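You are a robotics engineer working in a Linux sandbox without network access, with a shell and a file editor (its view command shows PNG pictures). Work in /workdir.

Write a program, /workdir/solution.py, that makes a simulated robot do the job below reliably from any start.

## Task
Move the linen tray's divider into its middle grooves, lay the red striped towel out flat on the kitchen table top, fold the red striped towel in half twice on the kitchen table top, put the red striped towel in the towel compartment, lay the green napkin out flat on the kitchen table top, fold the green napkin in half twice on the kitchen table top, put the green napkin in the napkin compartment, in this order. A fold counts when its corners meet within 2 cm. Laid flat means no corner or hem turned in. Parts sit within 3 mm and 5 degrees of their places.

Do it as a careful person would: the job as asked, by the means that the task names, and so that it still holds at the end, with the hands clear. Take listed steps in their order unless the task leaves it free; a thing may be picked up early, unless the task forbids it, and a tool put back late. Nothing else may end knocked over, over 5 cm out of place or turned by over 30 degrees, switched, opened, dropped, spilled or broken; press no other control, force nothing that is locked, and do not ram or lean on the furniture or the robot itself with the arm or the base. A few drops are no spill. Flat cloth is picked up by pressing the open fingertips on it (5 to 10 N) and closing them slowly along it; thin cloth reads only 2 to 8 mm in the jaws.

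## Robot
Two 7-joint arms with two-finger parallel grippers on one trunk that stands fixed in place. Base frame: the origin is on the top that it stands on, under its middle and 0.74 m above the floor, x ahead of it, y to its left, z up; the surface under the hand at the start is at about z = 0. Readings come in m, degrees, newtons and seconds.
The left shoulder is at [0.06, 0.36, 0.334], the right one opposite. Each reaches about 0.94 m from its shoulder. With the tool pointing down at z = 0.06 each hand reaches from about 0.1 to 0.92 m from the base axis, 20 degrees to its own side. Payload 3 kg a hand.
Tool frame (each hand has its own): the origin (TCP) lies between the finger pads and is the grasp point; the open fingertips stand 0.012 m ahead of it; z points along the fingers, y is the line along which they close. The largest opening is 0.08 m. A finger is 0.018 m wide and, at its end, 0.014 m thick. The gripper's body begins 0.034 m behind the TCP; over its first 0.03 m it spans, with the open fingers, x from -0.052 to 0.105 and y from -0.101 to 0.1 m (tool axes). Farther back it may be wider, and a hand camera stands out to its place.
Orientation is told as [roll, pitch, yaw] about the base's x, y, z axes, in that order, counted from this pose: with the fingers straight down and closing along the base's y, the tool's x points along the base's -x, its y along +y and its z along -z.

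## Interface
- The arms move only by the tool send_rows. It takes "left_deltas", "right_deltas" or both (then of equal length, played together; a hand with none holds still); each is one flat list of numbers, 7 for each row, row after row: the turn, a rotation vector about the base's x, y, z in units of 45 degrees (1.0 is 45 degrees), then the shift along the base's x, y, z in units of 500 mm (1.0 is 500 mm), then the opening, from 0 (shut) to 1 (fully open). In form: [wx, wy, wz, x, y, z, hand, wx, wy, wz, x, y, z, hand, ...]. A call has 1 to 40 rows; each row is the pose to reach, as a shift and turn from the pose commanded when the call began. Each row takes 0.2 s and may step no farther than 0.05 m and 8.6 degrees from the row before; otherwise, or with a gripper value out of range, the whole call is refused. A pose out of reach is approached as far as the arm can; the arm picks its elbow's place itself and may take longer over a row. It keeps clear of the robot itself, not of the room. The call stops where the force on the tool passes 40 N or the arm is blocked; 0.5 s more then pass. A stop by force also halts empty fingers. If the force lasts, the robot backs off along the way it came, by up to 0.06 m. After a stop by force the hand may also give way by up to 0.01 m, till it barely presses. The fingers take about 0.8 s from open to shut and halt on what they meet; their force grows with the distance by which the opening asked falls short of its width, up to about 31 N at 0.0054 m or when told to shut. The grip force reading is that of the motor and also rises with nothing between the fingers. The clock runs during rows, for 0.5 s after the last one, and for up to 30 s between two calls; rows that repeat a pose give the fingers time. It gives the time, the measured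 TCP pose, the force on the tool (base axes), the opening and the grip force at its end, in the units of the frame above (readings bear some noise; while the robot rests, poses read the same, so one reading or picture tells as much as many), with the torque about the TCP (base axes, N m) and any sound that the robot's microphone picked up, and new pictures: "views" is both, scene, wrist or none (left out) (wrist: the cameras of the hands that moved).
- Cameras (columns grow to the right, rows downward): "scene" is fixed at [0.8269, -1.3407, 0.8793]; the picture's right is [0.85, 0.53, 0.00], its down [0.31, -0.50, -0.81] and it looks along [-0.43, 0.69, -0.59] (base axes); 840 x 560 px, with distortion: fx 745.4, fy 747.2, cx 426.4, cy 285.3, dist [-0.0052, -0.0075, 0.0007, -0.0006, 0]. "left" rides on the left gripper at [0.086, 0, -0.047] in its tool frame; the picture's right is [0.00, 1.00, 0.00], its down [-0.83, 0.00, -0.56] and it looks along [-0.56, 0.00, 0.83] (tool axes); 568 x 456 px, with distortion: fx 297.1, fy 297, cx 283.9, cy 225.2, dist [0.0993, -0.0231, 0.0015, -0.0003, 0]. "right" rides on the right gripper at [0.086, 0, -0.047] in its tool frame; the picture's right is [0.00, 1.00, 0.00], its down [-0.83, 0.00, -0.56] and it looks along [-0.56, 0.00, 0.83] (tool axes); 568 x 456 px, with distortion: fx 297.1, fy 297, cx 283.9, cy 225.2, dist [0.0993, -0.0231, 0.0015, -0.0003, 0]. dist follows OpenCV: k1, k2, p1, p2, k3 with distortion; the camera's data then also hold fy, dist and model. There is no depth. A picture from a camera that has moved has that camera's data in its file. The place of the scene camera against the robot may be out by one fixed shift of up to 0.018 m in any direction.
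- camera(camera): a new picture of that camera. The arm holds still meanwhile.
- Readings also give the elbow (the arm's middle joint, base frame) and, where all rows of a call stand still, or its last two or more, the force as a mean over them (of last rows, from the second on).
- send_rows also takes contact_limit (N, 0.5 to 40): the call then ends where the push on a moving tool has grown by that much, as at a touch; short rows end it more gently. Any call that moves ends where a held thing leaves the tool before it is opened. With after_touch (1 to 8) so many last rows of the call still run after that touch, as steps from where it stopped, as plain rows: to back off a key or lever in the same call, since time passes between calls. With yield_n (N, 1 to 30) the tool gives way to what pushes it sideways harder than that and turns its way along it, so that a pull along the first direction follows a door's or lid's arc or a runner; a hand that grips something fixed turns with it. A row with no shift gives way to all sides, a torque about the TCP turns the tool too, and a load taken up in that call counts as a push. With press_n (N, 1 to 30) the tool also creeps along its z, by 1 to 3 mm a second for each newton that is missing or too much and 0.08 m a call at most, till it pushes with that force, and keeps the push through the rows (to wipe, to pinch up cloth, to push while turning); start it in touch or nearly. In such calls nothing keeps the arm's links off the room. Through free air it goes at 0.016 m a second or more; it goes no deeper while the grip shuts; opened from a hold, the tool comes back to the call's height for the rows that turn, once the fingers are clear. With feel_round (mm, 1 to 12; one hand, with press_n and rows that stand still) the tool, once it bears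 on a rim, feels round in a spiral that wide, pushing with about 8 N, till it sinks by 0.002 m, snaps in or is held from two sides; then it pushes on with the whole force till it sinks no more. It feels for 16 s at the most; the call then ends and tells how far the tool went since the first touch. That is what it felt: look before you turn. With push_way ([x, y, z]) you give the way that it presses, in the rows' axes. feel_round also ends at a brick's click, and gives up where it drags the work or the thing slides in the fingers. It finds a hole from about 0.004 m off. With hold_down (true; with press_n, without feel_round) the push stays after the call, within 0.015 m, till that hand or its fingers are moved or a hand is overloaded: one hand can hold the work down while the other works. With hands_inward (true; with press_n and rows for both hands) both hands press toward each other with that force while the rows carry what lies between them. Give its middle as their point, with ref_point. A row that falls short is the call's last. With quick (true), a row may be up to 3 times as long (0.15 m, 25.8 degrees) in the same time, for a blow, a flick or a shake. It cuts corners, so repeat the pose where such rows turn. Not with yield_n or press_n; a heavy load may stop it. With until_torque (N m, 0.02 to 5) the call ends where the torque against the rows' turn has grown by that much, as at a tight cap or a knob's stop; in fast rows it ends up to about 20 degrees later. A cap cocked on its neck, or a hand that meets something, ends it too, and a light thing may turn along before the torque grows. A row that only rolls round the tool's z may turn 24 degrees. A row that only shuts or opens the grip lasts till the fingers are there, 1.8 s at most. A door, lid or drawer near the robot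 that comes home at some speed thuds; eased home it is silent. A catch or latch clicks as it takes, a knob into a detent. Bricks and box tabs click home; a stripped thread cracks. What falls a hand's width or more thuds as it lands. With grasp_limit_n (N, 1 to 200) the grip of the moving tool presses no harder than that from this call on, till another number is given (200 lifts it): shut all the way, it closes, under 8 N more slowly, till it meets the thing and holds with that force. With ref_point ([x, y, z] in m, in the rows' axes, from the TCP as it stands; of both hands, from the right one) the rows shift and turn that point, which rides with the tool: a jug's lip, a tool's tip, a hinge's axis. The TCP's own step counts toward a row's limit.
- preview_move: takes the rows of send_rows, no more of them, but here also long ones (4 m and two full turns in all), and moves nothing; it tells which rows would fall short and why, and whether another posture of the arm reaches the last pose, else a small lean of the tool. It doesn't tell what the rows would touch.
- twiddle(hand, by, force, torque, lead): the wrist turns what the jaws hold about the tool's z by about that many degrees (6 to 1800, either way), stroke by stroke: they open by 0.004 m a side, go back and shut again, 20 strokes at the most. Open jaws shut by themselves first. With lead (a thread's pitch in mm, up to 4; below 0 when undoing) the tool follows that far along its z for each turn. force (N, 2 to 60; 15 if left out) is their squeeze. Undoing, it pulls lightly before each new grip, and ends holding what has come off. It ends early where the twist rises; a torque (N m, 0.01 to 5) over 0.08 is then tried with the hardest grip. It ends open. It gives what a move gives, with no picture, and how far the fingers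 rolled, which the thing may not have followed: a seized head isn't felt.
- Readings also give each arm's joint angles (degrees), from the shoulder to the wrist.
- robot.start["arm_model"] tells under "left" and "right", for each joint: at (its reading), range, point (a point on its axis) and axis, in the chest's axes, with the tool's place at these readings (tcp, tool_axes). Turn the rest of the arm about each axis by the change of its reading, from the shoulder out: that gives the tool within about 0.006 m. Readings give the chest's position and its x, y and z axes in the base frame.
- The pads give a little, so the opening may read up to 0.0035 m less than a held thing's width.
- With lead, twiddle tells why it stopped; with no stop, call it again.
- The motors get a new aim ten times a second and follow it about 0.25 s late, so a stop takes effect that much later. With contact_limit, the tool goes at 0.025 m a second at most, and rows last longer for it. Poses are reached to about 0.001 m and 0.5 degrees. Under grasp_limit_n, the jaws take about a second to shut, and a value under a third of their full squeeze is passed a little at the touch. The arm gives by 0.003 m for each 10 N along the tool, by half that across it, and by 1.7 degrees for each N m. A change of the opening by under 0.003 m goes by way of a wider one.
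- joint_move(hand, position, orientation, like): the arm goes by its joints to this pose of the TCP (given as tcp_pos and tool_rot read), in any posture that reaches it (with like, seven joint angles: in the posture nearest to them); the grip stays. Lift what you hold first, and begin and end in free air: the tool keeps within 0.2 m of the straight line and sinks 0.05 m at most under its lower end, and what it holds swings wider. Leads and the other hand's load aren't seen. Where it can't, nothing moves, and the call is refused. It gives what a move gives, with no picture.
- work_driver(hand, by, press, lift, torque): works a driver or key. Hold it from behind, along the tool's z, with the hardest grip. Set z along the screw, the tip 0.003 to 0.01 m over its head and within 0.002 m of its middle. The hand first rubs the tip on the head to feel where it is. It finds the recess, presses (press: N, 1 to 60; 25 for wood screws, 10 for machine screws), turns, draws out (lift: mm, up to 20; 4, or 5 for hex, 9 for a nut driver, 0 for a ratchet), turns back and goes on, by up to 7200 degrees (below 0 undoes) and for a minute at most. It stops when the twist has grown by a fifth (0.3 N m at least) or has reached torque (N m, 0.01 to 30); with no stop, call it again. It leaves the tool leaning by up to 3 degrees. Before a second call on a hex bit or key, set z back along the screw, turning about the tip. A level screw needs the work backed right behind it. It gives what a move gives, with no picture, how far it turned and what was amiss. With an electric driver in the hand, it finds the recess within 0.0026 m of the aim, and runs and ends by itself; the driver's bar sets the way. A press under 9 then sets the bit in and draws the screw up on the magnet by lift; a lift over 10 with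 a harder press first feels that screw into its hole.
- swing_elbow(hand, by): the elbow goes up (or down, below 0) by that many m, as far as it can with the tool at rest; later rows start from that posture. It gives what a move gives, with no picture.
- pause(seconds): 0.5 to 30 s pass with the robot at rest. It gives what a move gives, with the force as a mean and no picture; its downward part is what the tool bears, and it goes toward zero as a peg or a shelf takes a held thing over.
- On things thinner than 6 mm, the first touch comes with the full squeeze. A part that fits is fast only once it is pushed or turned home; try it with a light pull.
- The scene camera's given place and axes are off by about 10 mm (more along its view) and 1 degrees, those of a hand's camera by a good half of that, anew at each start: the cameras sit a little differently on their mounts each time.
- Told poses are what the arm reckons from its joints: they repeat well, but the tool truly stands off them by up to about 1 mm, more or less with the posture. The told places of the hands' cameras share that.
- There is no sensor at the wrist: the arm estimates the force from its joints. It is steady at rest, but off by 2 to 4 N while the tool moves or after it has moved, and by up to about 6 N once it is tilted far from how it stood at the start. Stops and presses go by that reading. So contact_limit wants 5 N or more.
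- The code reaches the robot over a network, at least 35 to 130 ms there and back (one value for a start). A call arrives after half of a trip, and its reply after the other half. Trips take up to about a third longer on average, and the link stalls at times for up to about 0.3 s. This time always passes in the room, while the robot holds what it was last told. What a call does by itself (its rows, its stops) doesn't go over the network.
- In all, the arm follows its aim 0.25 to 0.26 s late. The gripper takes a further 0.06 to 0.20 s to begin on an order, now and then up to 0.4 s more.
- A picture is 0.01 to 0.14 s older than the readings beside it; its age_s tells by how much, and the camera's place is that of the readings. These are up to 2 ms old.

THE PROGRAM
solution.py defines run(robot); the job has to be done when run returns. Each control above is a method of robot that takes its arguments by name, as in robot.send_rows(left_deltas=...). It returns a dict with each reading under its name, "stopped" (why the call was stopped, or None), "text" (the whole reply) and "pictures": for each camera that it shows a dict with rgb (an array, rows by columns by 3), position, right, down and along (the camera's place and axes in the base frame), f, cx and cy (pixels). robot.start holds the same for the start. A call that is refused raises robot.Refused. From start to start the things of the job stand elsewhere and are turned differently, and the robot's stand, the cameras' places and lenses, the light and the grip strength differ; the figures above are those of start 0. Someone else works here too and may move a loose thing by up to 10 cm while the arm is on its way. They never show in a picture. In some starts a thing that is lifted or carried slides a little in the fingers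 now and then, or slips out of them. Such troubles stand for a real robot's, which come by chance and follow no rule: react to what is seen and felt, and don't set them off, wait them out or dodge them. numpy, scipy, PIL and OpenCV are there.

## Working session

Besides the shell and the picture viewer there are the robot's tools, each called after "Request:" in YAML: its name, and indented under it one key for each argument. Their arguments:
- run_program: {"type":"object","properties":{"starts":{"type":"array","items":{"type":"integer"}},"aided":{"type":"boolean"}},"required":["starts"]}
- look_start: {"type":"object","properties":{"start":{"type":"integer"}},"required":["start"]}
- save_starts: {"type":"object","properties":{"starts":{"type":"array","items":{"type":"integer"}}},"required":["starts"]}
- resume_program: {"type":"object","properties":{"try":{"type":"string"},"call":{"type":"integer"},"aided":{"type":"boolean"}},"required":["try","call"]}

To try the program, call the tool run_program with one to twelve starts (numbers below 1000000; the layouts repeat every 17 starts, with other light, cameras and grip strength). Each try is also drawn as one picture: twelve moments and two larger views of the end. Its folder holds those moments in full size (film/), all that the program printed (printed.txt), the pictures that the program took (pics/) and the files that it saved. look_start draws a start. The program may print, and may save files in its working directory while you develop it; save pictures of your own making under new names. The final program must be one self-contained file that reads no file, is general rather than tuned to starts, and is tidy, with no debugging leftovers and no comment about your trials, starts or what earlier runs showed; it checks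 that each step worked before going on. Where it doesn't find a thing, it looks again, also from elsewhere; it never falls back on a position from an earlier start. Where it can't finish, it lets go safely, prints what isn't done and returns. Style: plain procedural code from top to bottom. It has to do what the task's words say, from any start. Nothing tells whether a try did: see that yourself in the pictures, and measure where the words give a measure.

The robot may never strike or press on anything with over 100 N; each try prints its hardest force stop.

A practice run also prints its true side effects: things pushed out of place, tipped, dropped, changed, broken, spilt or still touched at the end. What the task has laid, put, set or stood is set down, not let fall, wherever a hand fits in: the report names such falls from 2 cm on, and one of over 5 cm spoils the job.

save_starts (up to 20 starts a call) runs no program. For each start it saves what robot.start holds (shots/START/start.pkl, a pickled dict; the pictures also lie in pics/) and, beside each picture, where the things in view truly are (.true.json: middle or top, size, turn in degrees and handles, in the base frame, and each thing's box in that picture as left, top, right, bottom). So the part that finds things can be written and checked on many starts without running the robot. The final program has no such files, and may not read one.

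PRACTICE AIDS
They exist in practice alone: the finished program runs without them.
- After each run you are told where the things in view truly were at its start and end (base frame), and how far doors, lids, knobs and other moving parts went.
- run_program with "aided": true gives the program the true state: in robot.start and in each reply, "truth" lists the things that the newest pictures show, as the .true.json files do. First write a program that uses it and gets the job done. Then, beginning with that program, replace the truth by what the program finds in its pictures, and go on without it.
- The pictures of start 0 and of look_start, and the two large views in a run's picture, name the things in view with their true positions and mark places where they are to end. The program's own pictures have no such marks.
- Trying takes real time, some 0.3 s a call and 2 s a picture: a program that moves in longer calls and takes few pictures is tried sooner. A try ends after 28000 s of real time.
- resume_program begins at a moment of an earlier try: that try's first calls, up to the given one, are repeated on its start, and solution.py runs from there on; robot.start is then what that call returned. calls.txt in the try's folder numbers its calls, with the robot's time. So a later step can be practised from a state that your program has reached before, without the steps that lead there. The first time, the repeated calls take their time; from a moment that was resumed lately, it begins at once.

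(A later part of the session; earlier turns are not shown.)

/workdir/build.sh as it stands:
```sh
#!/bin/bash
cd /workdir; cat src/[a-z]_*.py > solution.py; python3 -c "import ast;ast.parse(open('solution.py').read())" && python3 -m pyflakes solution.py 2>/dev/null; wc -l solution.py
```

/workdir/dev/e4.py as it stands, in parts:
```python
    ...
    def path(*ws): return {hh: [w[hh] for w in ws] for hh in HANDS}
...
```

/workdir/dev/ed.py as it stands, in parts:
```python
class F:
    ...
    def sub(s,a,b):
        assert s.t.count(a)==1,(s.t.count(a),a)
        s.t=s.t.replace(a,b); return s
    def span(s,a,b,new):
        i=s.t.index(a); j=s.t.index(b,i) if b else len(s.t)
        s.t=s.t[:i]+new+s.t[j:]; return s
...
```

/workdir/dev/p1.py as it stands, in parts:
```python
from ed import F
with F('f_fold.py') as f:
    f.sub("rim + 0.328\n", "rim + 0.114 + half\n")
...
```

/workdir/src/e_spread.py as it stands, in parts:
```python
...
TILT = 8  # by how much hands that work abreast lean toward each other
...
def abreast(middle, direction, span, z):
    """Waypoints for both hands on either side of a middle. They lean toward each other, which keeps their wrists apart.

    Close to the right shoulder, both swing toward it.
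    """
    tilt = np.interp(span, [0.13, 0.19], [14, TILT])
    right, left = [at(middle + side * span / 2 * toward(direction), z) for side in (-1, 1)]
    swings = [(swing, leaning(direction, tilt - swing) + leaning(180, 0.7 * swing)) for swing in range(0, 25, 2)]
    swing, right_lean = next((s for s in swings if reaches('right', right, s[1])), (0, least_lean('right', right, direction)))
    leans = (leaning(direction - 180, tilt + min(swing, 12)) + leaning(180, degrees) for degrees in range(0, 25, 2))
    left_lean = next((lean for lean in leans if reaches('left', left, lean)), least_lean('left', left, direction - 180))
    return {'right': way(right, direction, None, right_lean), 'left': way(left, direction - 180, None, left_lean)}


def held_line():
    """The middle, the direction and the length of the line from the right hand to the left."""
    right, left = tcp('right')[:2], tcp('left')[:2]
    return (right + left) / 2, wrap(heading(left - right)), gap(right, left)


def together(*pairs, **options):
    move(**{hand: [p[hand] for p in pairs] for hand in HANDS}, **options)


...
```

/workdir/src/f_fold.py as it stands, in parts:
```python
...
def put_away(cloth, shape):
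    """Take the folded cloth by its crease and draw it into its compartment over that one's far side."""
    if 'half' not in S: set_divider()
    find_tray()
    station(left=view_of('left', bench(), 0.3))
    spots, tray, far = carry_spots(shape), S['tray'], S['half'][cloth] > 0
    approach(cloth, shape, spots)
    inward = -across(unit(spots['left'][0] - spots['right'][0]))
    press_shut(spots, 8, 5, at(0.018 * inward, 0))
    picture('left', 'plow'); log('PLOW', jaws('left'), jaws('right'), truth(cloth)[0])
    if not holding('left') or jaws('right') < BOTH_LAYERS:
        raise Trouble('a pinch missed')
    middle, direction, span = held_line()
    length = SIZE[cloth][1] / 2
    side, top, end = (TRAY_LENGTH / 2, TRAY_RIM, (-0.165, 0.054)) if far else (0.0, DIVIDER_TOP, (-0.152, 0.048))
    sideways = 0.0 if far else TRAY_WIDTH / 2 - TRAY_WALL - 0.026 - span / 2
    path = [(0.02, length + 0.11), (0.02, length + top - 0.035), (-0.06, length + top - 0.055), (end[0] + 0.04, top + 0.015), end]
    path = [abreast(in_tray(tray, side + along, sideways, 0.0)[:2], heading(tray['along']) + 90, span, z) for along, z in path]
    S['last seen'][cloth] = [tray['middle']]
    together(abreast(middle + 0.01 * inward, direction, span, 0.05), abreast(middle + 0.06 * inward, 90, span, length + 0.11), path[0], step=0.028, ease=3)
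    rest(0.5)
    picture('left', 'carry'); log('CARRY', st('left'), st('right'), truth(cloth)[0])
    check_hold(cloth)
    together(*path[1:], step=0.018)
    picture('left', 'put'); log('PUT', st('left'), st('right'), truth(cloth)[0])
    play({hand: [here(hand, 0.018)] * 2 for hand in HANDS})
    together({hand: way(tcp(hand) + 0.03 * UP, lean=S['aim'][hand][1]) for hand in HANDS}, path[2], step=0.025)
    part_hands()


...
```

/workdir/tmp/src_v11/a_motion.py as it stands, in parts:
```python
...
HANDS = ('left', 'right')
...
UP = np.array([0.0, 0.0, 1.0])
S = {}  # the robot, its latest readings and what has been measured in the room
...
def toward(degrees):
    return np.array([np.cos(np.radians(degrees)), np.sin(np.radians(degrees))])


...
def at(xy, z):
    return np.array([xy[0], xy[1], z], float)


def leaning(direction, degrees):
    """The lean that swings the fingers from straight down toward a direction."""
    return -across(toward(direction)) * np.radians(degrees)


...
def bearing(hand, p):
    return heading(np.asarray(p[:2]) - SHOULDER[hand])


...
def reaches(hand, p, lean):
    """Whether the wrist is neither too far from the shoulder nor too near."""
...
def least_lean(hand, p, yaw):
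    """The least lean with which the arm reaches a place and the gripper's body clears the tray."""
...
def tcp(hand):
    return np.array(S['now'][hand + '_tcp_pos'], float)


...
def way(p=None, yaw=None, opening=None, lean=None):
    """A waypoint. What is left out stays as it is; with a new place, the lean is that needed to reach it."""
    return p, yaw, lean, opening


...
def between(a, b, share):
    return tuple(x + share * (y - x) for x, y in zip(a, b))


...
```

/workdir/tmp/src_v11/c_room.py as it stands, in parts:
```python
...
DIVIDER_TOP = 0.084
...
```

```bash
cd /workdir/dev; cat > /tmp/e.py <<'E'
from ed import F
with F('e_spread.py') as f:
    f.span("    Close to the right shoulder, both swing toward it.", "def held_line", '''    Close to the right shoulder, both swing toward it.
    """
    tilt = np.interp(span, [0.13, 0.19], [14, TILT])
    right, left = [at(middle + side * span / 2 * toward(direction), z) for side in (-1, 1)]
    swings = [(swing, leaning(direction, tilt - swing) + leaning(180, 0.45 * swing)) for swing in range(0, 27, 2)]
    swing, right_lean = next((s for s in swings if reaches('right', right, s[1])), (0, least_lean('right', right, direction)))
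    lean, = between([leaning(direction - 180, tilt)], [leaning(bearing('left', left), tilt + 7)], min(swing / 10, 1))
    leans = (lean + leaning(180, degrees) for degrees in range(0, 25, 2))
    left_lean = next((lean for lean in leans if reaches('left', left, lean)), least_lean('left', left, direction - 180))
    return {'right': way(right, direction, None, right_lean), 'left': way(left, direction - 180, None, left_lean)}


''')
with F('f_fold.py') as f:
    f.sub("(0.0, DIVIDER_TOP, (-0.152, 0.048))", "(0.0, DIVIDER_TOP, (-0.163, 0.046))")
    f.sub("(end[0] + 0.04, top + 0.015), end]", "(end[0] + 0.04, top + 0.015), end,\n            (end[0] + 0.006, end[1] + 0.03)]")
    f.sub("together(*path[1:], step=0.018)", "together(*path[1:-1], step=0.018)")
    f.sub("together({hand: way(tcp(hand) + 0.03 * UP, lean=S['aim'][hand][1]) for hand in HANDS}, path[2], step=0.025)", "together(path[-1], path[2], step=0.025)")
E
cat ed.py; PYTHONPATH=. python /tmp/e.py; sed -n '/^def abreast/,/^def together/p' ../src/e_spread.py; python k3.py | tail -12
```

```text
class F:
    def __init__(s,name): s.p='/workdir/src/'+name; s.t=open(s.p).read()
    def sub(s,a,b):
        assert s.t.count(a)==1,(s.t.count(a),a)
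        s.t=s.t.replace(a,b); return s
    def span(s,a,b,new):
        i=s.t.index(a); j=s.t.index(b,i) if b else len(s.t)
        s.t=s.t[:i]+new+s.t[j:]; return s
    def __enter__(s): return s
    def __exit__(s,e,*a):
        if e is None: open(s.p,'w').write(s.t)
def abreast(middle, direction, span, z):
    """Waypoints for both hands on either side of a middle. They lean toward each other, which keeps their wrists apart.

    Close to the right shoulder, both swing toward it.
    """
    tilt = np.interp(span, [0.13, 0.19], [14, TILT])
    right, left = [at(middle + side * span / 2 * toward(direction), z) for side in (-1, 1)]
    swings = [(swing, leaning(direction, tilt - swing) + leaning(180, 0.45 * swing)) for swing in range(0, 27, 2)]
    swing, right_lean = next((s for s in swings if reaches('right', right, s[1])), (0, least_lean('right', right, direction)))
    lean, = between([leaning(direction - 180, tilt)], [leaning(bearing('left', left), tilt + 7)], min(swing / 10, 1))
    leans = (lean + leaning(180, degrees) for degrees in range(0, 25, 2))
    left_lean = next((lean for lean in leans if reaches('left', left, lean)), least_lean('left', left, direction - 180))
    return {'right': way(right, direction, None, right_lean), 'left': way(left, direction - 180, None, left_lean)}


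def held_line():
    """The middle, the direction and the length of the line from the right hand to the left."""
    right, left = tcp('right')[:2], tcp('left')[:2]
    return (right + left) / 2, wrap(heading(left - right)), gap(right, left)


def together(*pairs, **options):
   r[472, 179, 30] ln[14, 0] hr38 q4 103 q7 -47 l[472, 313, 30] ln[-14, 0] hr38 q4 151 q7 -108 gap 54cc
put
   r[436, 174, 14] ln[14, 0] hr22 q4 109 q7 -45 l[436, 301, 14] ln[-14, 0] hr22 q4 156 q7 -94 gap 48cc
   r[446, 174, 50] ln[14, 0] hr58 q4 109 q7 -46 l[446, 301, 50] ln[-14, 0] hr58 q4 154 q7 -122 gap 48cc
   r[496, 174, 271] ln[14, 0] hr279 q4 100 q7 -47 l[496, 301, 271] ln[-14, 0] hr279 q4 144 q7 -97 gap 48cc
   r[373, -123, 271] ln[14, 0] hr195 q4 157 q7 -65 l[373, 4, 271] ln[-14, 0] hr220 q4 145 q7 -54 gap 48cc
   r[373, -123, 210] ln[14, 0] hr134 q4 161 q7 -70 l[373, 4, 210] ln[-14, 0] hr159 q4 148 q7 -59 gap 48cc
   r[293, -123, 190] ln[-2, 7] hr125 q4 162 q7 -49 l[293, 4, 190] ln[-18, -12] hr143 q4 164 q7 -34 gap 38cc
   r[230, -123, 99] ln[-4, 8] hr31 q4 170 q7 -45 l[230, 4, 99] ln[-19, -9] hr58 q4 168 q7 -26 gap 37cc
   r[190, -123, 46] ln[-4, 8] hr7 q4 171 q7 -50 l[190, 4, 46] ln[-20, -7] hr17 q4 166 q7 -20 gap 38cc
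   r[196, -123, 76] ln[-8, 10] hr1 q4 170 q7 -40 l[196, 4, 76] ln[-20, -7] hr46 q4 168 q7 -21 gap 35cc
   r[293, -123, 190] ln[-2, 7] hr125 q4 162 q7 -49 l[293, 4, 190] ln[-18, -12] hr143 q4 164 q7 -34 gap 38cc
```

```bash
cd /workdir; ./build.sh; python -m pyflakes solution.py | head
```

```text
1685 solution.py
python3.13: No module named pyflakes
```

Request:
run_program:
  starts: [0,1,2,3,4,5,6,7,8,9,10,11]
  aided: true

```text
start 0: the program ran to its end; ended at 806 s after 385 calls; force stops 0; side effects: red towel is still touched; picture: runs/023_start0/film.png
truly, at the start (base frame, m): tray divider middle [0.243, -0.097, 0.045], turned 90.0 degrees; red striped towel middle [0.242, -0.696, 0.016], its own corners [[0.243, -0.768, 0.003], [0.321, -0.677, 0.001], [0.282, -0.594, 0.01], [0.106, -0.653, 0.002]], 27% lying open; towel compartment top [0.457, -0.097, 0.006], turned 90.0 degrees; green napkin middle [0.517, -0.743, 0.021], its own corners [[0.494, -0.744, 0.001], [0.532, -0.615, 0.001], [0.465, -0.693, 0.001], [0.52, -0.891, 0.002]], 24% lying open; napkin compartment top [0.249, -0.097, 0.006], turned 90.0 degrees; linen tray middle [0.353, -0.097, 0.028], turned 90.0 degrees
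truly, at the end (base frame, m): tray divider middle [0.243, -0.097, 0.045], turned 90.0 degrees; red striped towel middle [0.477, 0.256, 0.208], its own corners [[0.476, 0.471, 0.292], [0.507, 0.341, 0.051], [0.467, 0.112, 0.278], [0.493, 0.154, 0.086]], 18% lying open; towel compartment top [0.457, -0.097, 0.006], turned 90.0 degrees; green napkin middle [0.517, -0.743, 0.021], its own corners [[0.494, -0.744, 0.001], [0.532, -0.615, 0.001], [0.465, -0.693, 0.001], [0.52, -0.891, 0.002]], 24% lying open; napkin compartment top [0.249, -0.097, 0.006], turned 90.0 degrees; linen tray middle [0.353, -0.097, 0.028], turned 90.0 degrees

start 1: the program ran to its end; ended at 781 s after 391 calls; force stops 0; side effects: none; picture: runs/023_start1/film.png
truly, at the start (base frame, m): tray divider middle [0.243, -0.097, 0.045], turned 90.0 degrees; red striped towel middle [0.225, -0.643, 0.02], its own corners [[0.232, -0.697, 0.001], [0.302, -0.623, 0.001], [0.263, -0.549, 0.004], [0.102, -0.661, 0.001]], 26% lying open; towel compartment top [0.457, -0.097, 0.006], turned 90.0 degrees; green napkin middle [0.451, -0.733, 0.02], its own corners [[0.429, -0.718, 0.001], [0.467, -0.613, 0.001], [0.404, -0.693, 0.011], [0.468, -0.877, 0.001]], 18% lying open; napkin compartment top [0.249, -0.097, 0.006], turned 90.0 degrees; linen tray middle [0.353, -0.097, 0.028], turned 90.0 degrees
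truly, at the end (base frame, m): tray divider middle [0.243, -0.097, 0.045], turned 90.0 degrees; red striped towel middle [0.225, -0.643, 0.02], its own corners [[0.232, -0.697, 0.001], [0.302, -0.623, 0.001], [0.263, -0.549, 0.004], [0.102, -0.661, 0.001]], 26% lying open; towel compartment top [0.457, -0.097, 0.006], turned 90.0 degrees; green napkin middle [0.454, 0.249, 0.004], its own corners [[0.305, 0.176, 0.001], [0.325, 0.178, 0.016], [0.594, 0.185, 0.016], [0.588, 0.181, 0.019]], 44% lying open; napkin compartment top [0.249, -0.097, 0.006], turned 90.0 degrees; linen tray middle [0.353, -0.097, 0.028], turned 90.0 degrees

start 2: the program ran to its end; ended at 806 s after 379 calls; force stops 0; side effects: red towel is still touched; picture: runs/023_start2/film.png
truly, at the start (base frame, m): tray divider middle [0.243, -0.097, 0.045], turned 90.0 degrees; red striped towel middle [0.224, -0.733, 0.021], its own corners [[0.272, -0.824, 0.003], [0.265, -0.71, 0.002], [0.262, -0.61, 0.001], [0.102, -0.802, 0.001]], 27% lying open; kitchen table top top [0.198, -0.182, 0.0], turned 90.0 degrees; towel compartment top [0.457, -0.097, 0.006], turned 90.0 degrees; green napkin middle [0.517, -0.711, 0.022], its own corners [[0.496, -0.722, 0.003], [0.533, -0.599, 0.001], [0.48, -0.676, 0.001], [0.491, -0.859, 0.002]], 24% lying open; napkin compartment top [0.249, -0.097, 0.006], turned 90.0 degrees; linen tray middle [0.353, -0.097, 0.028], turned 90.0 degrees
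truly, at the end (base frame, m): tray divider middle [0.243, -0.097, 0.045], turned 90.0 degrees; red striped towel middle [0.66, 0.344, 0.044], its own corners [[0.652, 0.064, 0.091], [0.694, 0.263, -0.08], [0.674, 0.621, 0.08], [0.655, 0.415, -0.111]], 15% lying open; kitchen table top top [0.198, -0.182, 0.0], turned 90.0 degrees; green napkin middle [0.517, -0.711, 0.022], its own corners [[0.496, -0.722, 0.003], [0.533, -0.599, 0.001], [0.48, -0.676, 0.001], [0.491, -0.859, 0.002]], 24% lying open; napkin compartment top [0.249, -0.097, 0.006], turned 90.0 degrees; linen tray middle [0.353, -0.097, 0.028], turned 90.0 degrees

start 3: the program ran to its end; ended at 799 s after 411 calls; force stops 2, the hardest at 40 N; side effects: none; picture: runs/023_start3/film.png
truly, at the start (base frame, m): tray divider middle [0.243, -0.097, 0.045], turned 90.0 degrees; red striped towel middle [0.198, -0.708, 0.018], its own corners [[0.206, -0.763, 0.001], [0.273, -0.662, 0.001], [0.196, -0.601, 0.001], [0.033, -0.769, 0.002]], 30% lying open; towel compartment top [0.457, -0.097, 0.006], turned 90.0 degrees; green napkin middle [0.507, -0.746, 0.018], its own corners [[0.48, -0.727, 0.001], [0.501, -0.607, 0.001], [0.464, -0.699, 0.024], [0.555, -0.888, 0.003]], 21% lying open; napkin compartment top [0.249, -0.097, 0.006], turned 90.0 degrees; linen tray middle [0.353, -0.097, 0.028], turned 90.0 degrees
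truly, at the end (base frame, m): tray divider middle [0.353, -0.097, 0.045], turned 90.0 degrees; red striped towel middle [0.198, -0.708, 0.018], its own corners [[0.206, -0.763, 0.001], [0.273, -0.662, 0.001], [0.196, -0.601, 0.001], [0.033, -0.769, 0.002]], 30% lying open; towel compartment top [0.458, -0.097, 0.006], turned 90.0 degrees; green napkin middle [0.346, 0.295, 0.006], its own corners [[0.233, 0.116, 0.026], [0.474, 0.23, 0.001], [0.402, 0.437, 0.018], [0.445, 0.243, 0.004]], 38% lying open; napkin compartment top [0.25, -0.097, 0.006], turned 90.0 degrees; linen tray middle [0.354, -0.097, 0.028], turned 90.0 degrees

start 4: the program ran to its end; ended at 806 s after 382 calls; force stops 11, the hardest at 40 N; side effects: red towel is still touched; picture: runs/023_start4/film.png
truly, at the start (base frame, m): tray divider middle [0.243, -0.097, 0.045], turned 90.0 degrees; red striped towel middle [0.161, -0.679, 0.021], its own corners [[0.186, -0.796, 0.011], [0.218, -0.662, 0.001], [0.224, -0.55, 0.001], [0.007, -0.657, 0.001]], 27% lying open; towel compartment top [0.457, -0.097, 0.006], turned 90.0 degrees; green napkin middle [0.46, -0.648, 0.025], its own corners [[0.423, -0.663, 0.001], [0.419, -0.552, 0.001], [0.415, -0.633, 0.049], [0.516, -0.65, 0.001]], 17% lying open; napkin compartment top [0.249, -0.097, 0.006], turned 90.0 degrees; linen tray middle [0.353, -0.097, 0.028], turned 90.0 degrees
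truly, at the end (base frame, m): tray divider middle [0.243, -0.097, 0.045], turned 90.0 degrees; red striped towel middle [0.467, 0.45, 0.081], its own corners [[0.44, 0.251, 0.052], [0.435, 0.471, 0.001], [0.431, 0.574, 0.25], [0.466, 0.579, -0.004]], 18% lying open; towel compartment top [0.457, -0.097, 0.006], turned 90.0 degrees; green napkin middle [0.46, -0.648, 0.025], its own corners [[0.423, -0.663, 0.001], [0.419, -0.552, 0.001], [0.415, -0.633, 0.049], [0.516, -0.65, 0.001]], 17% lying open; napkin compartment top [0.249, -0.097, 0.006], turned 90.0 degrees; linen tray middle [0.353, -0.097, 0.028], turned 90.0 degrees

start 5: the program ran to its end; ended at 808 s after 391 calls; force stops 0; side effects: green napkin is still touched; picture: runs/023_start5/film.png
truly, at the start (base frame, m): tray divider middle [0.243, -0.097, 0.045], turned 90.0 degrees; red striped towel middle [0.226, -0.686, 0.02], its own corners [[0.218, -0.763, 0.001], [0.294, -0.673, 0.002], [0.276, -0.601, 0.001], [0.064, -0.698, 0.001]], 28% lying open; green napkin middle [0.497, -0.721, 0.023], its own corners [[0.471, -0.701, 0.001], [0.52, -0.604, 0.001], [0.446, -0.659, 0.001], [0.486, -0.852, 0.001]], 20% lying open; linen tray middle [0.353, -0.097, 0.028], turned 90.0 degrees
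truly, at the end (base frame, m): tray divider middle [0.243, -0.097, 0.045], turned 90.0 degrees; red striped towel middle [0.226, -0.686, 0.02], its own corners [[0.218, -0.763, 0.001], [0.294, -0.673, 0.002], [0.276, -0.601, 0.001], [0.064, -0.698, 0.001]], 28% lying open; towel compartment top [0.457, -0.097, 0.006], turned 90.0 degrees; green napkin middle [0.38, 0.324, 0.007], its own corners [[0.313, 0.467, 0.001], [0.448, 0.5, 0.005], [0.559, 0.206, 0.017], [0.316, 0.156, 0.002]], 66% lying open; linen tray middle [0.353, -0.097, 0.028], turned 90.0 degrees

start 6: the program ran to its end; ended at 774 s after 387 calls; force stops 4, the hardest at 40 N; side effects: none; picture: runs/023_start6/film.png
truly, at the start (base frame, m): tray divider middle [0.243, -0.097, 0.045], turned 90.0 degrees; red striped towel middle [0.222, -0.716, 0.016], its own corners [[0.248, -0.799, 0.001], [0.307, -0.679, 0.001], [0.227, -0.609, 0.007], [0.049, -0.738, 0.003]], 30% lying open; towel compartment top [0.457, -0.097, 0.006], turned 90.0 degrees; green napkin middle [0.451, -0.733, 0.02], its own corners [[0.429, -0.718, 0.001], [0.467, -0.613, 0.001], [0.404, -0.693, 0.011], [0.468, -0.877, 0.001]], 18% lying open; napkin compartment top [0.249, -0.097, 0.006], turned 90.0 degrees; linen tray middle [0.353, -0.097, 0.028], turned 90.0 degrees
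truly, at the end (base frame, m): tray divider middle [0.354, -0.098, 0.045], turned 90.0 degrees; red striped towel middle [0.456, -0.104, 0.01], its own corners [[0.532, -0.204, 0.026], [0.519, -0.196, 0.019], [0.525, -0.213, 0.007], [0.531, -0.202, 0.029]], 26% lying open; towel compartment top [0.457, -0.097, 0.006], turned 90.0 degrees; green napkin middle [0.355, 0.355, 0.005], its own corners [[0.271, 0.189, 0.029], [0.551, 0.284, 0.001], [0.349, 0.534, 0.001], [0.359, 0.456, 0.018]], 61% lying open; napkin compartment top [0.249, -0.097, 0.006], turned 90.0 degrees; linen tray middle [0.353, -0.097, 0.028], turned 90.0 degrees

start 7: the program ran to its end; ended at 805 s after 406 calls; force stops 1, the hardest at 40 N; side effects: red towel is still touched; picture: runs/023_start7/film.png
truly, at the start (base frame, m): tray divider middle [0.243, -0.097, 0.045], turned 90.0 degrees; red striped towel middle [0.181, -0.701, 0.018], its own corners [[0.2, -0.785, 0.004], [0.24, -0.661, 0.001], [0.173, -0.59, 0.003], [0.014, -0.75, 0.001]], 30% lying open; towel compartment top [0.457, -0.097, 0.006], turned 90.0 degrees; green napkin middle [0.481, -0.708, 0.024], its own corners [[0.439, -0.716, 0.001], [0.438, -0.601, 0.001], [0.449, -0.694, 0.057], [0.508, -0.817, 0.001]], 17% lying open; napkin compartment top [0.249, -0.097, 0.006], turned 90.0 degrees; linen tray middle [0.353, -0.097, 0.028], turned 90.0 degrees
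truly, at the end (base frame, m): tray divider middle [0.352, -0.097, 0.045], turned 90.0 degrees; red striped towel middle [0.364, 0.38, 0.01], its own corners [[0.42, 0.633, 0.013], [0.535, 0.397, 0.006], [0.255, 0.151, 0.001], [0.458, 0.262, 0.01]], 46% lying open; towel compartment top [0.457, -0.097, 0.006], turned 90.0 degrees; green napkin middle [0.249, -0.073, 0.009], its own corners [[0.321, -0.152, 0.01], [0.324, -0.145, 0.02], [0.317, -0.155, 0.007], [0.321, -0.154, 0.009]], 27% lying open; napkin compartment top [0.249, -0.097, 0.006], turned 90.0 degrees; linen tray middle [0.353, -0.097, 0.028], turned 90.0 degrees

start 8: the program ran to its end; ended at 803 s after 383 calls; force stops 0; side effects: none; picture: runs/023_start8/film.png
truly, at the start (base frame, m): tray divider middle [0.243, -0.097, 0.045], turned 90.0 degrees; red striped towel middle [0.178, -0.674, 0.016], its own corners [[0.197, -0.75, 0.001], [0.277, -0.643, 0.001], [0.192, -0.558, 0.015], [0.015, -0.692, 0.001]], 32% lying open; towel compartment top [0.457, -0.097, 0.006], turned 90.0 degrees; green napkin middle [0.502, -0.695, 0.024], its own corners [[0.468, -0.682, 0.001], [0.519, -0.575, 0.001], [0.452, -0.665, 0.035], [0.508, -0.843, 0.001]], 19% lying open; napkin compartment top [0.249, -0.097, 0.006], turned 90.0 degrees; linen tray middle [0.353, -0.097, 0.028], turned 90.0 degrees
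truly, at the end (base frame, m): tray divider middle [0.354, -0.097, 0.045], turned 90.0 degrees; red striped towel middle [0.456, -0.106, 0.01], its own corners [[0.529, -0.208, 0.011], [0.531, -0.207, 0.013], [0.53, -0.207, 0.015], [0.523, -0.212, 0.007]], 25% lying open; kitchen table top top [0.198, -0.182, 0.0], turned 90.0 degrees; towel compartment top [0.458, -0.097, 0.006], turned 90.0 degrees; green napkin middle [0.355, 0.349, 0.007], its own corners [[0.297, 0.387, 0.023], [0.346, 0.321, 0.001], [0.539, 0.275, 0.001], [0.323, 0.176, 0.006]], 46% lying open; napkin compartment top [0.25, -0.097, 0.006], turned 90.0 degrees; linen tray middle [0.354, -0.097, 0.028], turned 90.0 degrees

start 9: the program ran to its end; ended at 792 s after 404 calls; force stops 2, the hardest at 40 N; side effects: none; picture: runs/023_start9/film.png
truly, at the start (base frame, m): tray divider middle [0.243, -0.097, 0.045], turned 90.0 degrees; red striped towel middle [0.22, -0.716, 0.021], its own corners [[0.228, -0.819, 0.008], [0.294, -0.709, 0.002], [0.269, -0.61, 0.006], [0.09, -0.738, 0.001]], 26% lying open; towel compartment top [0.457, -0.097, 0.006], turned 90.0 degrees; green napkin middle [0.486, -0.739, 0.02], its own corners [[0.449, -0.729, 0.001], [0.48, -0.606, 0.001], [0.431, -0.697, 0.022], [0.529, -0.884, 0.001]], 18% lying open; napkin compartment top [0.249, -0.097, 0.006], turned 90.0 degrees; linen tray middle [0.353, -0.097, 0.028], turned 90.0 degrees
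truly, at the end (base frame, m): tray divider middle [0.353, -0.096, 0.045], turned 90.0 degrees; red striped towel middle [0.424, 0.296, 0.002], its own corners [[0.324, 0.081, 0.014], [0.564, 0.098, 0.024], [0.566, 0.513, 0.001], [0.317, 0.507, 0.004]], 87% lying open; kitchen table top top [0.198, -0.182, 0.0], turned 90.0 degrees; towel compartment top [0.457, -0.097, 0.006], turned 90.0 degrees; green napkin middle [0.242, -0.073, 0.009], its own corners [[0.315, -0.158, 0.015], [0.3, -0.161, 0.016], [0.307, -0.156, 0.008], [0.309, -0.153, 0.008]], 26% lying open; napkin compartment top [0.249, -0.097, 0.006], turned 90.0 degrees; linen tray middle [0.353, -0.097, 0.028], turned 90.0 degrees

start 10: the program ran to its end; ended at 782 s after 395 calls; force stops 4, the hardest at 40 N; side effects: none; picture: runs/023_start10/film.png
truly, at the start (base frame, m): tray divider middle [0.243, -0.097, 0.045], turned 90.0 degrees; red striped towel middle [0.195, -0.642, 0.02], its own corners [[0.23, -0.735, 0.008], [0.247, -0.613, 0.001], [0.199, -0.528, 0.002], [0.029, -0.683, 0.002]], 30% lying open; towel compartment top [0.457, -0.097, 0.006], turned 90.0 degrees; green napkin middle [0.489, -0.682, 0.028], its own corners [[0.454, -0.665, 0.001], [0.514, -0.572, 0.001], [0.465, -0.617, 0.025], [0.543, -0.79, 0.006]], 17% lying open; napkin compartment top [0.249, -0.097, 0.006], turned 90.0 degrees; linen tray middle [0.353, -0.097, 0.028], turned 90.0 degrees
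truly, at the end (base frame, m): tray divider middle [0.353, -0.097, 0.045], turned 90.0 degrees; red striped towel middle [0.451, -0.115, 0.01], its own corners [[0.533, -0.212, 0.007], [0.536, -0.206, 0.019], [0.511, -0.224, 0.012], [0.525, -0.215, 0.007]], 27% lying open; kitchen table top top [0.198, -0.182, 0.0], turned 90.0 degrees; towel compartment top [0.457, -0.097, 0.006], turned 90.0 degrees; green napkin middle [0.501, 0.326, -0.004], its own corners [[0.369, 0.5, 0.003], [0.612, 0.469, -0.061], [0.612, 0.151, -0.041], [0.336, 0.185, 0.013]], 83% lying open; napkin compartment top [0.249, -0.097, 0.006], turned 90.0 degrees; linen tray middle [0.353, -0.097, 0.028], turned 90.0 degrees

start 11: the program ran to its end; ended at 785 s after 399 calls; force stops 4, the hardest at 40 N; side effects: none; picture: runs/023_start11/film.png
truly, at the start (base frame, m): tray divider middle [0.243, -0.097, 0.045], turned 90.0 degrees; red striped towel middle [0.253, -0.695, 0.019], its own corners [[0.273, -0.785, 0.011], [0.331, -0.656, 0.001], [0.264, -0.584, 0.001], [0.13, -0.721, 0.015]], 28% lying open; towel compartment top [0.457, -0.097, 0.006], turned 90.0 degrees; green napkin middle [0.451, -0.733, 0.02], its own corners [[0.429, -0.718, 0.001], [0.467, -0.613, 0.001], [0.404, -0.693, 0.011], [0.468, -0.877, 0.001]], 18% lying open; napkin compartment top [0.249, -0.097, 0.006], turned 90.0 degrees; linen tray middle [0.353, -0.097, 0.028], turned 90.0 degrees
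truly, at the end (base frame, m): tray divider middle [0.344, 0.233, 0.003], turned 90.0 degrees; red striped towel middle [0.253, -0.695, 0.019], its own corners [[0.273, -0.785, 0.011], [0.331, -0.656, 0.001], [0.264, -0.584, 0.001], [0.13, -0.721, 0.015]], 28% lying open; kitchen table top top [0.198, -0.182, 0.0], turned 90.0 degrees; towel compartment top [0.457, -0.097, 0.006], turned 90.0 degrees; green napkin middle [0.492, 0.317, 0.0], its own corners [[0.326, 0.471, 0.008], [0.353, 0.163, 0.011], [0.613, 0.157, -0.04], [0.613, 0.471, -0.02]], 84% lying open; napkin compartment top [0.249, -0.097, 0.006], turned 90.0 degrees; linen tray middle [0.353, -0.097, 0.028], turned 90.0 degrees
```

```bash
cd /workdir/dev; cat s.py; python s.py 023 0,2,4 | cut -c1-220
```

```text
import re,sys
# compact story: s.py run starts
run=sys.argv[1]
for k in sys.argv[2].split(','):
    t=open(f'/workdir/runs/{int(run):03d}_start{k}/log.txt').read()
    t=re.sub(r'\n(?!\[\d+s )',' ',t); t=re.sub(r'\s{2,}',' ',t); t=t.replace('np.float64','').replace(', ',',')
    out=[]
    for l in t.split('\n'):
        m=re.match(r'\[\d+s (\d+)\.\d c(\d+)\] +(.*)',l)
        if not m: continue
        c,n,b=m.groups(); w=b.split(' ')
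        f=lambda x:x.replace('0.','.')
        if w[0]=='lane': out.append(re.sub("[{}']",'',b[5:])[:90]+'\n ')
        elif w[0]=='SEAT': out.append('seat:'+w[-1])
        elif w[0]=='PINCH': out.append(w[2]+re.search(r' w(\S+)',b).group(1).replace('0.00','').replace('0.0','X') if w[1]=='ok' else w[2]+'miss')
        elif w[0]=='STATE': out.append(f'\n  {c}s[{w[1][0]} {w[-1]}]')
        elif w[0]=='HANG': out.append('hang'+f(w[1][:5]))
        elif w[0] in('HEM','NEXT'): out.append(w[0].lower()+w[1][:3]+({'True':'far','False':'near'}.get(w[2],'') if w[0]=='HEM' else ''))
        elif w[0]=='edge' and w[1]=='spot': out.append('e'+w[2][:3])
        elif w[0]=='TAUT': out.append('T'+f(w[1][:5]))
        elif w[0]=='TROUBLE': out.append('!'+re.sub(r' [LR] \[.*','',b[8:])[:70]+'!')
        elif w[0]=='!!' and 'as much as' not in b: out.append('('+('reach:'+re.sub(r'.*can: ','',b)[:60] if 'out of reach' in b else '40N' if 'at 40 N' in b else b[3:75])+')')
        elif w[0]=='Traceback': out.append('TB '+b[-50:])
        elif w[0] in('FOLD','TWO','PLOW','CARRY','PUT','STOWED','FETCH','RESHUT','hung','OUT','SLID'): out.append(w[0] if w[0]!='RESHUT' else '*')
        elif w[0].isupper() and w[0] not in('RECT','SPAN'): out.append(f(b[:40]))
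    L=' '.join(out).split('\n'); o2=[]; prev=None
    for l in L:
        key=re.sub(r'[\d.]+','',l)
        if key==prev and '!' in l: o2[-1]+='+'
        elif l.strip(): o2.append(l.replace('stopped in row','row').replace('the arm was blocked (arm near the other','BLOCKED').replace('the arm would meet','meet').replace('the held thing left the tool','LEFT TOOL'))
        prev=key
    print('==',k,'\n'.join(o2))
== 0 lane: 0,cloth: towel,inset: 0.009,near: 0.105,end: 0,raise: 0.008
  29s[N 0.27] e0.5 R16 hang.445 e1.3 L29 hang.506 e2.9 RX133 T.495 next0.6 * R25 T.409 hung UNFLIP [-82.6,35.2,114.7,14.5,-36.8,61. 
  177s[N 0.84] hem1.2far R19 L22 T.412 OUT 
  214s[N 0.92] SLID 
  228s[0 1.0] R25 L25 FOLD FOLD 
  271s[1 0.51] * L37 ZIP .0078 [[.604,.188,.001],[.29,. TWO !the fingers did not get both layers! 
  309s[N 0.48] e0.3 LX103 hang.351 e0.3 * R25 hang.511 e2.3 * L39 T.449 next4.7 * R22 T.302 hung 
  458s[N 0.39] e0.6 R22 hang.339 e4.0 L34 hang.418 e1.2 R19 T.399 nextinf !no second corner of the towel could be taken! UNFLIP [-116.4,-39.3,101.0,89.1,28.2,116 
  580s[N 0.25] e1.3 LX1 * hang.425 e0.6 R27 hang.503 e4.5 L32 T.445 nextinf !no second corner of the towel could be taken! 
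  709s[N 0.18] e0.8 * R3 hang.310 e1.0 L25 hang.502 e1.2 * * R53 TB ^^^^^^^^^^^^^^^^^^^^^^ SystemError: dev clock cap 
== 2 lane: 2,cloth: towel,inset: 0.006,near: 0.105,end: 20,raise: 0
  23s[N 0.27] e1.2 R72 hang.403 e0.3 L25 hang.458 e0.5 (row 7 (right hand): LEFT TOOL; the command) R43 T.479 next2.1 R29 T.395 hung 
  167s[N 0.42] e0.4 R29 hang.504 e0.5 * L18 T.522 next1.3 * R18 T.396 hung 
  290s[0 0.99] R22 L25 FOLD FOLD 
  326s[N 0.53] LENIENT 1 L36 ZIP .0133 [[.586,.184,.001],[.293,0 (row 4 (right hand): LEFT TOOL; the command) !row 4 (right hand): LEFT TOOL; the comma! 
  354s[N 0.46] e0.2 (reach:row 4 (row 4: joint 1 at its end (1 is at the shoulder); sho) UNFLIP [163.9,-66.9,-92.2,113.9,-69.4,76 R32 hang.333 e0.2 Lmiss e3.3 L22 hang.506 e3.6 R32 T.434 nextinf !no second corner of the 
  515s[N 0.3] e1.2 L22 hang.497 e1.4 R25 T.529 next1.7 R18 T.392 hung 
  622s[0 0.99] (reach:row 24 (row 24: meet the other arm; short by 0) R25 L25 FOLD FOLD 
  665s[1 0.51] L25 ZIP .0079 [[.303,.193,.003],[.612,0 TWO !the fingers did not get both layers! 
  696s[N 0.51] e0.3 (reach:row 4 (row 4: joint 1 at its end (1 is at the shoulder); sho) UNFLIP [163.7,-7.4,-9.1,113.7,-72.1,80 RX13 hang.346 e1.9 L25 hang.532 e2.5 * R36 T.501 TB ^^^^^^^^^^^^^^^^^^^^^^ SystemError: dev 
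== 4 lane: 4,cloth: towel,inset: 0.009,near: 0.097,end: 0,raise: 0
  27s[N 0.27] e0.6 (40N) (40N) (40N) R23 hang.502 e6.4 L35 T.417 next3.4 R27 T.368 hung 
  133s[N 0.45] e0.5 R27 hang.453 e0.8 (40N) (40N) (40N) * L35 hang.399 e0.5 R31 hang.456 e1.1 L16 T.418 nextinf !no second corner of the towel could be taken! 
  302s[N 0.22] e1.0 * * R27 hang.463 e1.6 L23 hang.395 e1.5 * R31 hang.373 e1.6 L2 hang.456 e1.0 RX125 T.384 next1.8 R23 T.439 hung UNFLIP [-134.5,-2.3,132.1,9.7,12.8,109 UNFLIP [-81.7,35.0,114.0,139.9,-36.5,61. 
  532s[N 0.59] heminf e0.6 LX125 (row 3 (left hand): LEFT TOOL; the commande) !row 3 (left hand): LEFT TOOL; the comman! 
  556s[N 0.56] heminf e0.7 * L31 hang.458 e1.3 R23 hang.431 e2.5 (40N) (40N) L23 T.482 nextinf !no second corner of the towel could be taken! 
  685s[N 0.19] e1.1 * R51 hang.213 e1.0 (40N) (40N) (40N) L39 hang.522 e6.3 R86 * e7.0 * R23 TB ^^^^^^^^^^^^^^^^^^^^^^ SystemError: dev clock cap 
```

```bash
cd /workdir/dev; python s.py 023 6,8,10,1,3,5,7,9,11 | cut -c1-260
```

```text
== 6 lane: 6,cloth: towel,inset: 0.009,near: 0.097,end: 20,raise: 0.008
  27s[N 0.3] e1.0 (40N) (40N) R17 hang.540 e2.0 * L53 T.364 next1.2 R25 T.440 hung UNFLIP [-8.2,37.7,112.9,14.0,-39.2,63. 
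  140s[N 0.52] e0.4 (40N) (40N) L25 hang.559 e2.3 R28 T.452 next0.7 R28 T.414 hung 
  246s[0 1.0] (row 24 (left hand): BLOCKED a) !row 24 (left hand): BLOCKED! 
  260s[0 1.0] R25 L25 FOLD FOLD 
  295s[1 0.53] L39 ZIP .0073 [[.596,.184,.001],[.318,0 TWO FOLD FOLD 
  336s[2 0.27] seat:yes * R62 * L39 PLOW CARRY PUT STOWED 
  410s[N 0.18] e0.2 * R22 hang.272 e1.5 L2 hang.371 e-0. * R22 T.291 next1.3 R22 T.326 hung 
  545s[N 0.62] heminf e0.4 RX104 hang.338 e1.8 L28 hang.312 e0.4 R28 hang.307 e1.2 * L25 hang.371 e-0. R22 T.314 next2.8 R25 T.279 hung UNFLIP [-118.2,-35.2,105.6,89.2,25.0,114 
  764s[N 0.6] SLID
== 8 lane: 8,cloth: towel,inset: 0.006,near: 0.105,end: 0,raise: 0.008
  28s[N 0.32] e0.4 RX143 (row 21 (right hand): LEFT TOOL; the comman) !row 21 (right hand): LEFT TOOL; the comm! 
  60s[N 0.23] e2.4 * R24 hang.346 e1.3 L18 hang.461 e0.9 * R32 T.469 T.480 nextinf !no second corner of the towel could be taken! 
  194s[N 0.29] e0.5 R32 hang.398 e2.9 L24 hang.452 e2.9 RX115 T.448 next2.9 R24 T.349 hung UNFLIP [-116.5,-38.9,101.6,89.0,27.9,116 
  336s[N 0.86] heminf e0.2 L24 hang.511 e0.4 R28 T.501 next1.4 R24 T.387 hung 
  440s[N 0.85] hem1.6far R24 L28 T.403 OUT 
  481s[N 0.83] SLID 
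  496s[0 1.0] R24 L28 FOLD FOLD 
  537s[1 0.51] L35 ZIP .008 [[.306,.18,.001],[.593,.1 TWO FOLD FOLD 
  582s[2 0.25] seat:yes * R59 * L46 PLOW CARRY PUT STOWED 
  652s[N 0.19] e0.4 R24 hang.352 e1.0 L24 hang.368 e0.1 RX115 T.308 next2.7 R21 T.273 hung
== 10 lane: 10,cloth: towel,inset: 0.009,near: 0.105,end: 20,raise: 0
  28s[N 0.3] e0.7 (40N) (40N) (40N) (40N) R26 hang.457 e0.6 L28 hang.501 e0.6 R2 T.479 next2.9 * R24 T.345 hung 
  170s[N 0.93] hem1.4far (row 7 (left hand): LEFT TOOL; the commande) * R24 L18 T.404 OUT 
  220s[N 0.93] SLID 
  236s[0 0.99] R28 L24 FOLD FOLD 
  282s[N 0.54] LENIENT 1 L38 ZIP .0096 [[.59,.181,.001],[.303,. (row 3 (right hand): LEFT TOOL; the command) !row 3 (right hand): LEFT TOOL; the comma! 
  308s[N 0.45] e0.2 (reach:row 4 (row 4: joint 1 at its end (1 is at the shoulder); sho) UNFLIP [163.7,-68.0,-91.5,114.7,-7.9,77 * R48 hang.334 e0.4 L26 hang.461 e1.2 R26 T.521 next0.8 R26 T.406 T.409 hung 
  471s[0 0.99] R24 L24 FOLD FOLD 
  507s[1 0.51] L42 ZIP .0076 [[.299,.185,.001],[.595,0 TWO FOLD FOLD 
  548s[2 0.27] seat:yes * R64 * L42 PLOW CARRY PUT STOWED 
  619s[N 0.17] e0.3 R2 hang.312 e2.2 L6 hang.404 e0.0 R16 T.361 next2.9 RX106 T.265 hung UNFLIP [-82.7,35.0,114.7,14.5,-36.5,61. 
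  753s[N 0.82] hem1.1far R2 L22 T.284 OUT
== 1 lane: 1,cloth: napkin,inset: 0.009,near: 0.105,end: 0,raise: 0.008
  26s[N 0.18] e0.2 R3 hang.316 e5.8 L18 hang.419 e-0. R21 T.371 next0.7 R21 T.294 hung UNFLIP [-75.7,44.1,11.3,138.9,-44.9,67. 
  170s[N 0.9] hem0.8far R21 L23 T.287 OUT 
  211s[N 0.78] SLID 
  227s[0 1.0] R18 L18 FOLD FOLD 
  263s[N 0.5] LENIENT 1 L25 ZIP .0074 [[.598,.173,.005],[.6,.1 TWO !the fingers did not get both layers! 
  295s[N 0.47] e0.3 R23 hang.339 e0.5 L25 hang.345 e1.4 R3 hang.295 e0.5 L25 hang.322 e1.5 R3 hang.282 e0.4 L37 hang.32 e0.5 R23 T.276 nextinf !no second corner of the napkin could be taken! 
  533s[N 0.31] e0.4 R23 hang.415 e0.8 L35 T.360 next2.0 R71 * T.270 hung 
  644s[N 0.71] hem2.8near * R28 * L23 T.266 OUT 
  699s[N 0.75] SLID 
  714s[0 0.98] R21 L23 FOLD FOLD 
  752s[N 0.49] LENIENT 1 L23 (row 8 (right hand): LEFT TOOL; the command) !row 8 (right hand): LEFT TOOL; the comma!
== 3 lane: 3,cloth: napkin,inset: 0.006,near: 0.105,end: 20,raise: 0
  23s[N 0.21] e0.5 R22 hang.312 e0.7 * L22 hang.410 e0.2 R34 * T.346 next2.4 * R2 T.244 hung UNFLIP [-78.7,39.8,112.1,139.8,-41.3,64. 
  174s[N 0.68] hem1.3near R2 L22 T.272 OUT 
  211s[N 0.79] SLID 
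  226s[N 0.99] hem1.9near R22 L22 T.281 OUT 
  266s[N 0.91] SLID 
  280s[0 1.0] R22 L2 FOLD FOLD 
  316s[1 0.5] L22 (reach:row 2 (row 2: meet the other arm; short by 0.0) ZIP .0084 [[.304,.179,.004],[.336,0 TWO FOLD FOLD 
  358s[2 0.26] seat:yes R31 L25 PLOW !a pinch missed! 
  403s[N 0.25] e0.4 R31 hang.198 e0.6 L28 hang.226 e0.9 (40N) R22 hang.406 e0.5 L22 T.426 next3.6 R28 T.271 hung UNFLIP [-79.8,38.4,112.6,139.9,-39.8,63. 
  580s[N 0.51] e0.6 * * R11 hang.490 e0.9 L22 T.371 next3.7 R2 T.267 hung UNFLIP [-115.1,-5.1,92.0,87.4,35.1,121. 
  696s[N 0.42] e0.6 * R31 hang.328 e1.1 L25 (40N) hang.425 e0.9 R25 T.329 nextinf !no second corner of the napkin could be taken!
== 5 lane: 5,cloth: napkin,inset: 0.009,near: 0.097,end: 0,raise: 0
  25s[N 0.2] e0.2 * * R21 hang.357 e1.1 L29 T.322 next3.6 R21 T.244 hung 
  141s[N 0.65] hem3.0far R21 L81 T.267 OUT 
  176s[N 0.83] SLID 
  192s[0 0.97] R21 L18 FOLD FOLD 
  234s[1 0.5] L23 (reach:row 2 (row 2: meet the other arm; short by 0.0) (reach:row 1 (row 1: meet the other arm; short by 0.0) !out of reach! +
  286s[N 0.48] e0.3 L31 hang.302 e2.4 * R23 hang.276 e0.2 L23 hang.355 e1.4 R21 T.310 next3.0 R26 T.259 hung UNFLIP [-116.1,-37.4,102.3,89.8,26.8,115 
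  469s[N 0.3] e0.4 (row 2 (right hand): LEFT TOOL; the command) * Rmiss 
  496s[N 0.3] e0.2 (row 8 (right hand): LEFT TOOL; the command) R21 hang.426 e1.1 L23 T.347 nextinf !no second corner of the napkin could be taken! UNFLIP [-114.9,-44.3,96.2,88.8,31.9,118. 
  593s[N 0.17] e0.8 (reach:row 5 (row 5: joint 1 at its end (1 is at the shoulder); sho) (reach:row 2 (row 2: joint 1 at its end (1 is at the shoulder); sho) !out of reach! 
  611s[N 0.17] e1.3 R44 hang.348 e2.1 * L26 hang.294 e1.9 R26 hang.333 e0.9 L23 hang.357 e2.3 R88 T.376 next2.1 R21 T.292 hung TB ^^^^^^^^^^^^^^^^^^^^^^ SystemError: dev clock cap 
== 7 lane: 7,cloth: napkin,inset: 0.009,near: 0.097,end: 20,raise: 0.008
  26s[N 0.17] e0.6 * R23 hang.330 e0.4 (40N) LX109 hang.462 e-0. R19 T.361 next4.2 R19 T.286 hung UNFLIP [-78.5,4.3,111.9,139.6,-41.5,64. 
  161s[N 0.9] hem1.2far R21 L21 T.286 OUT 
  196s[N 0.76] SLID 
  211s[0 1.0] R21 L19 FOLD FOLD 
  249s[1 0.5] L25 (reach:row 2 (row 2: meet the other arm; short by 0.0) ZIP .008 [[.595,.181,.001],[.598,. TWO FOLD FOLD 
  295s[2 0.26] seat:yes R32 * L25 PLOW CARRY PUT STOWED 
  365s[N 0.3] e0.3 R23 hang.542 e2.1 L29 T.455 next1.1 R25 T.413 hung 
  466s[N 0.38] e0.1 R23 hang.463 e2.2 L9 hang.462 e0.7 R25 T.482 next3.1 R25 T.339 hung UNFLIP [-115.7,-41.8,98.6,88.7,29.8,117. 
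  608s[N 0.41] e0.6 * R25 hang.469 e1.1 L4 T.461 nextinf !no second corner of the towel could be taken! 
  698s[N 0.23] e1.2 R36 hang.351 e0.9 L25 hang.496 e1.4 * R29 T.501 TB ^^^^^^^^^^^^^^^^^^^^^^ SystemError: dev clock cap 
== 9 lane: 9,cloth: napkin,inset: 0.006,near: 0.105,end: 0,raise: 0.008
  26s[N 0.18] e0.7 (40N) (40N) * RX137 hang.316 e1.6 * L24 hang.387 e0.2 R62 * e1.2 * R24 T.356 next2.5 R22 T.278 hung 
  190s[N 0.77] hem1.6far R24 L22 T.289 OUT 
  226s[N 0.8] SLID 
  241s[N 0.95] hem2.5near R22 L24 T.285 OUT 
  282s[N 0.86] SLID 
  296s[N 1.0] hem1.7near R24 L26 T.286 OUT UNFLIP [-86.5,3.8,117.8,141.0,-32.3,58. 
  338s[N 0.87] SLID 
  353s[0 0.99] R22 * L22 FOLD FOLD 
  395s[1 0.5] * L26 ZIP .0084 [[.602,.18,.001],[.596,. TWO FOLD FOLD 
  441s[2 0.25] seat:yes R43 L36 PLOW CARRY PUT STOWED 
  506s[N 0.26] e1.1 * R29 hang.379 e2.4 L31 hang.454 e1.4 RX134 T.410 T.421 nextinf !no second corner of the towel could be taken! 
  637s[N 0.21] e0.6 * R26 hang.288 e1.1 * L26 hang.520 e0.7 * R29 T.466 next0.5 * R26 T.409 hung
== 11 lane: 11,cloth: napkin,inset: 0.009,near: 0.105,end: 20,raise: 0
  26s[N 0.18] e0.2 R2 hang.310 e0.4 L2 hang.430 e-0. R2 T.389 next1.2 RX102 T.291 hung UNFLIP [-81.1,36.3,113.6,139.9,-37.7,62. 
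  164s[N 0.9] hem1.1far R2 L2 T.287 OUT 
  199s[N 0.86] SLID 
  213s[0 0.99] R2 L2 FOLD FOLD 
  268s[1 0.5] L27 ZIP .0082 [[.598,.177,.001],[.598,0 TWO FOLD FOLD 
  306s[2 0.26] seat:no (row 1 (left hand): LEFT TOOL; the commande) !row 1 (left hand): LEFT TOOL; the comman! !the divider is not in its middle grooves! 
  342s[2 0.26] !the divider is not in its middle grooves! +
  365s[N 0.26] e0.2 * R27 hang.244 e2.5 (40N) (40N) (40N) (40N) L27 hang.361 e0.8 R2 T.371 nextinf !no second corner of the napkin could be taken! 
  499s[N 0.2] e0.8 R65 * hang.247 e7.0 * L31 hang.389 e1.8 R27 T.381 next4.1 R24 T.229 hung UNFLIP [-119.2,-32.7,108.6,89.5,22.9,113 
  645s[N 0.47] e1.8 R24 hang.401 e2.9 L2 T.387 next3.8 R2 T.227 hung UNFLIP [146.2,28.5,-12.3,141.1,29.0,57. 
  749s[N 0.68] hem1.5far * R2 L2 T.286 OUT
```

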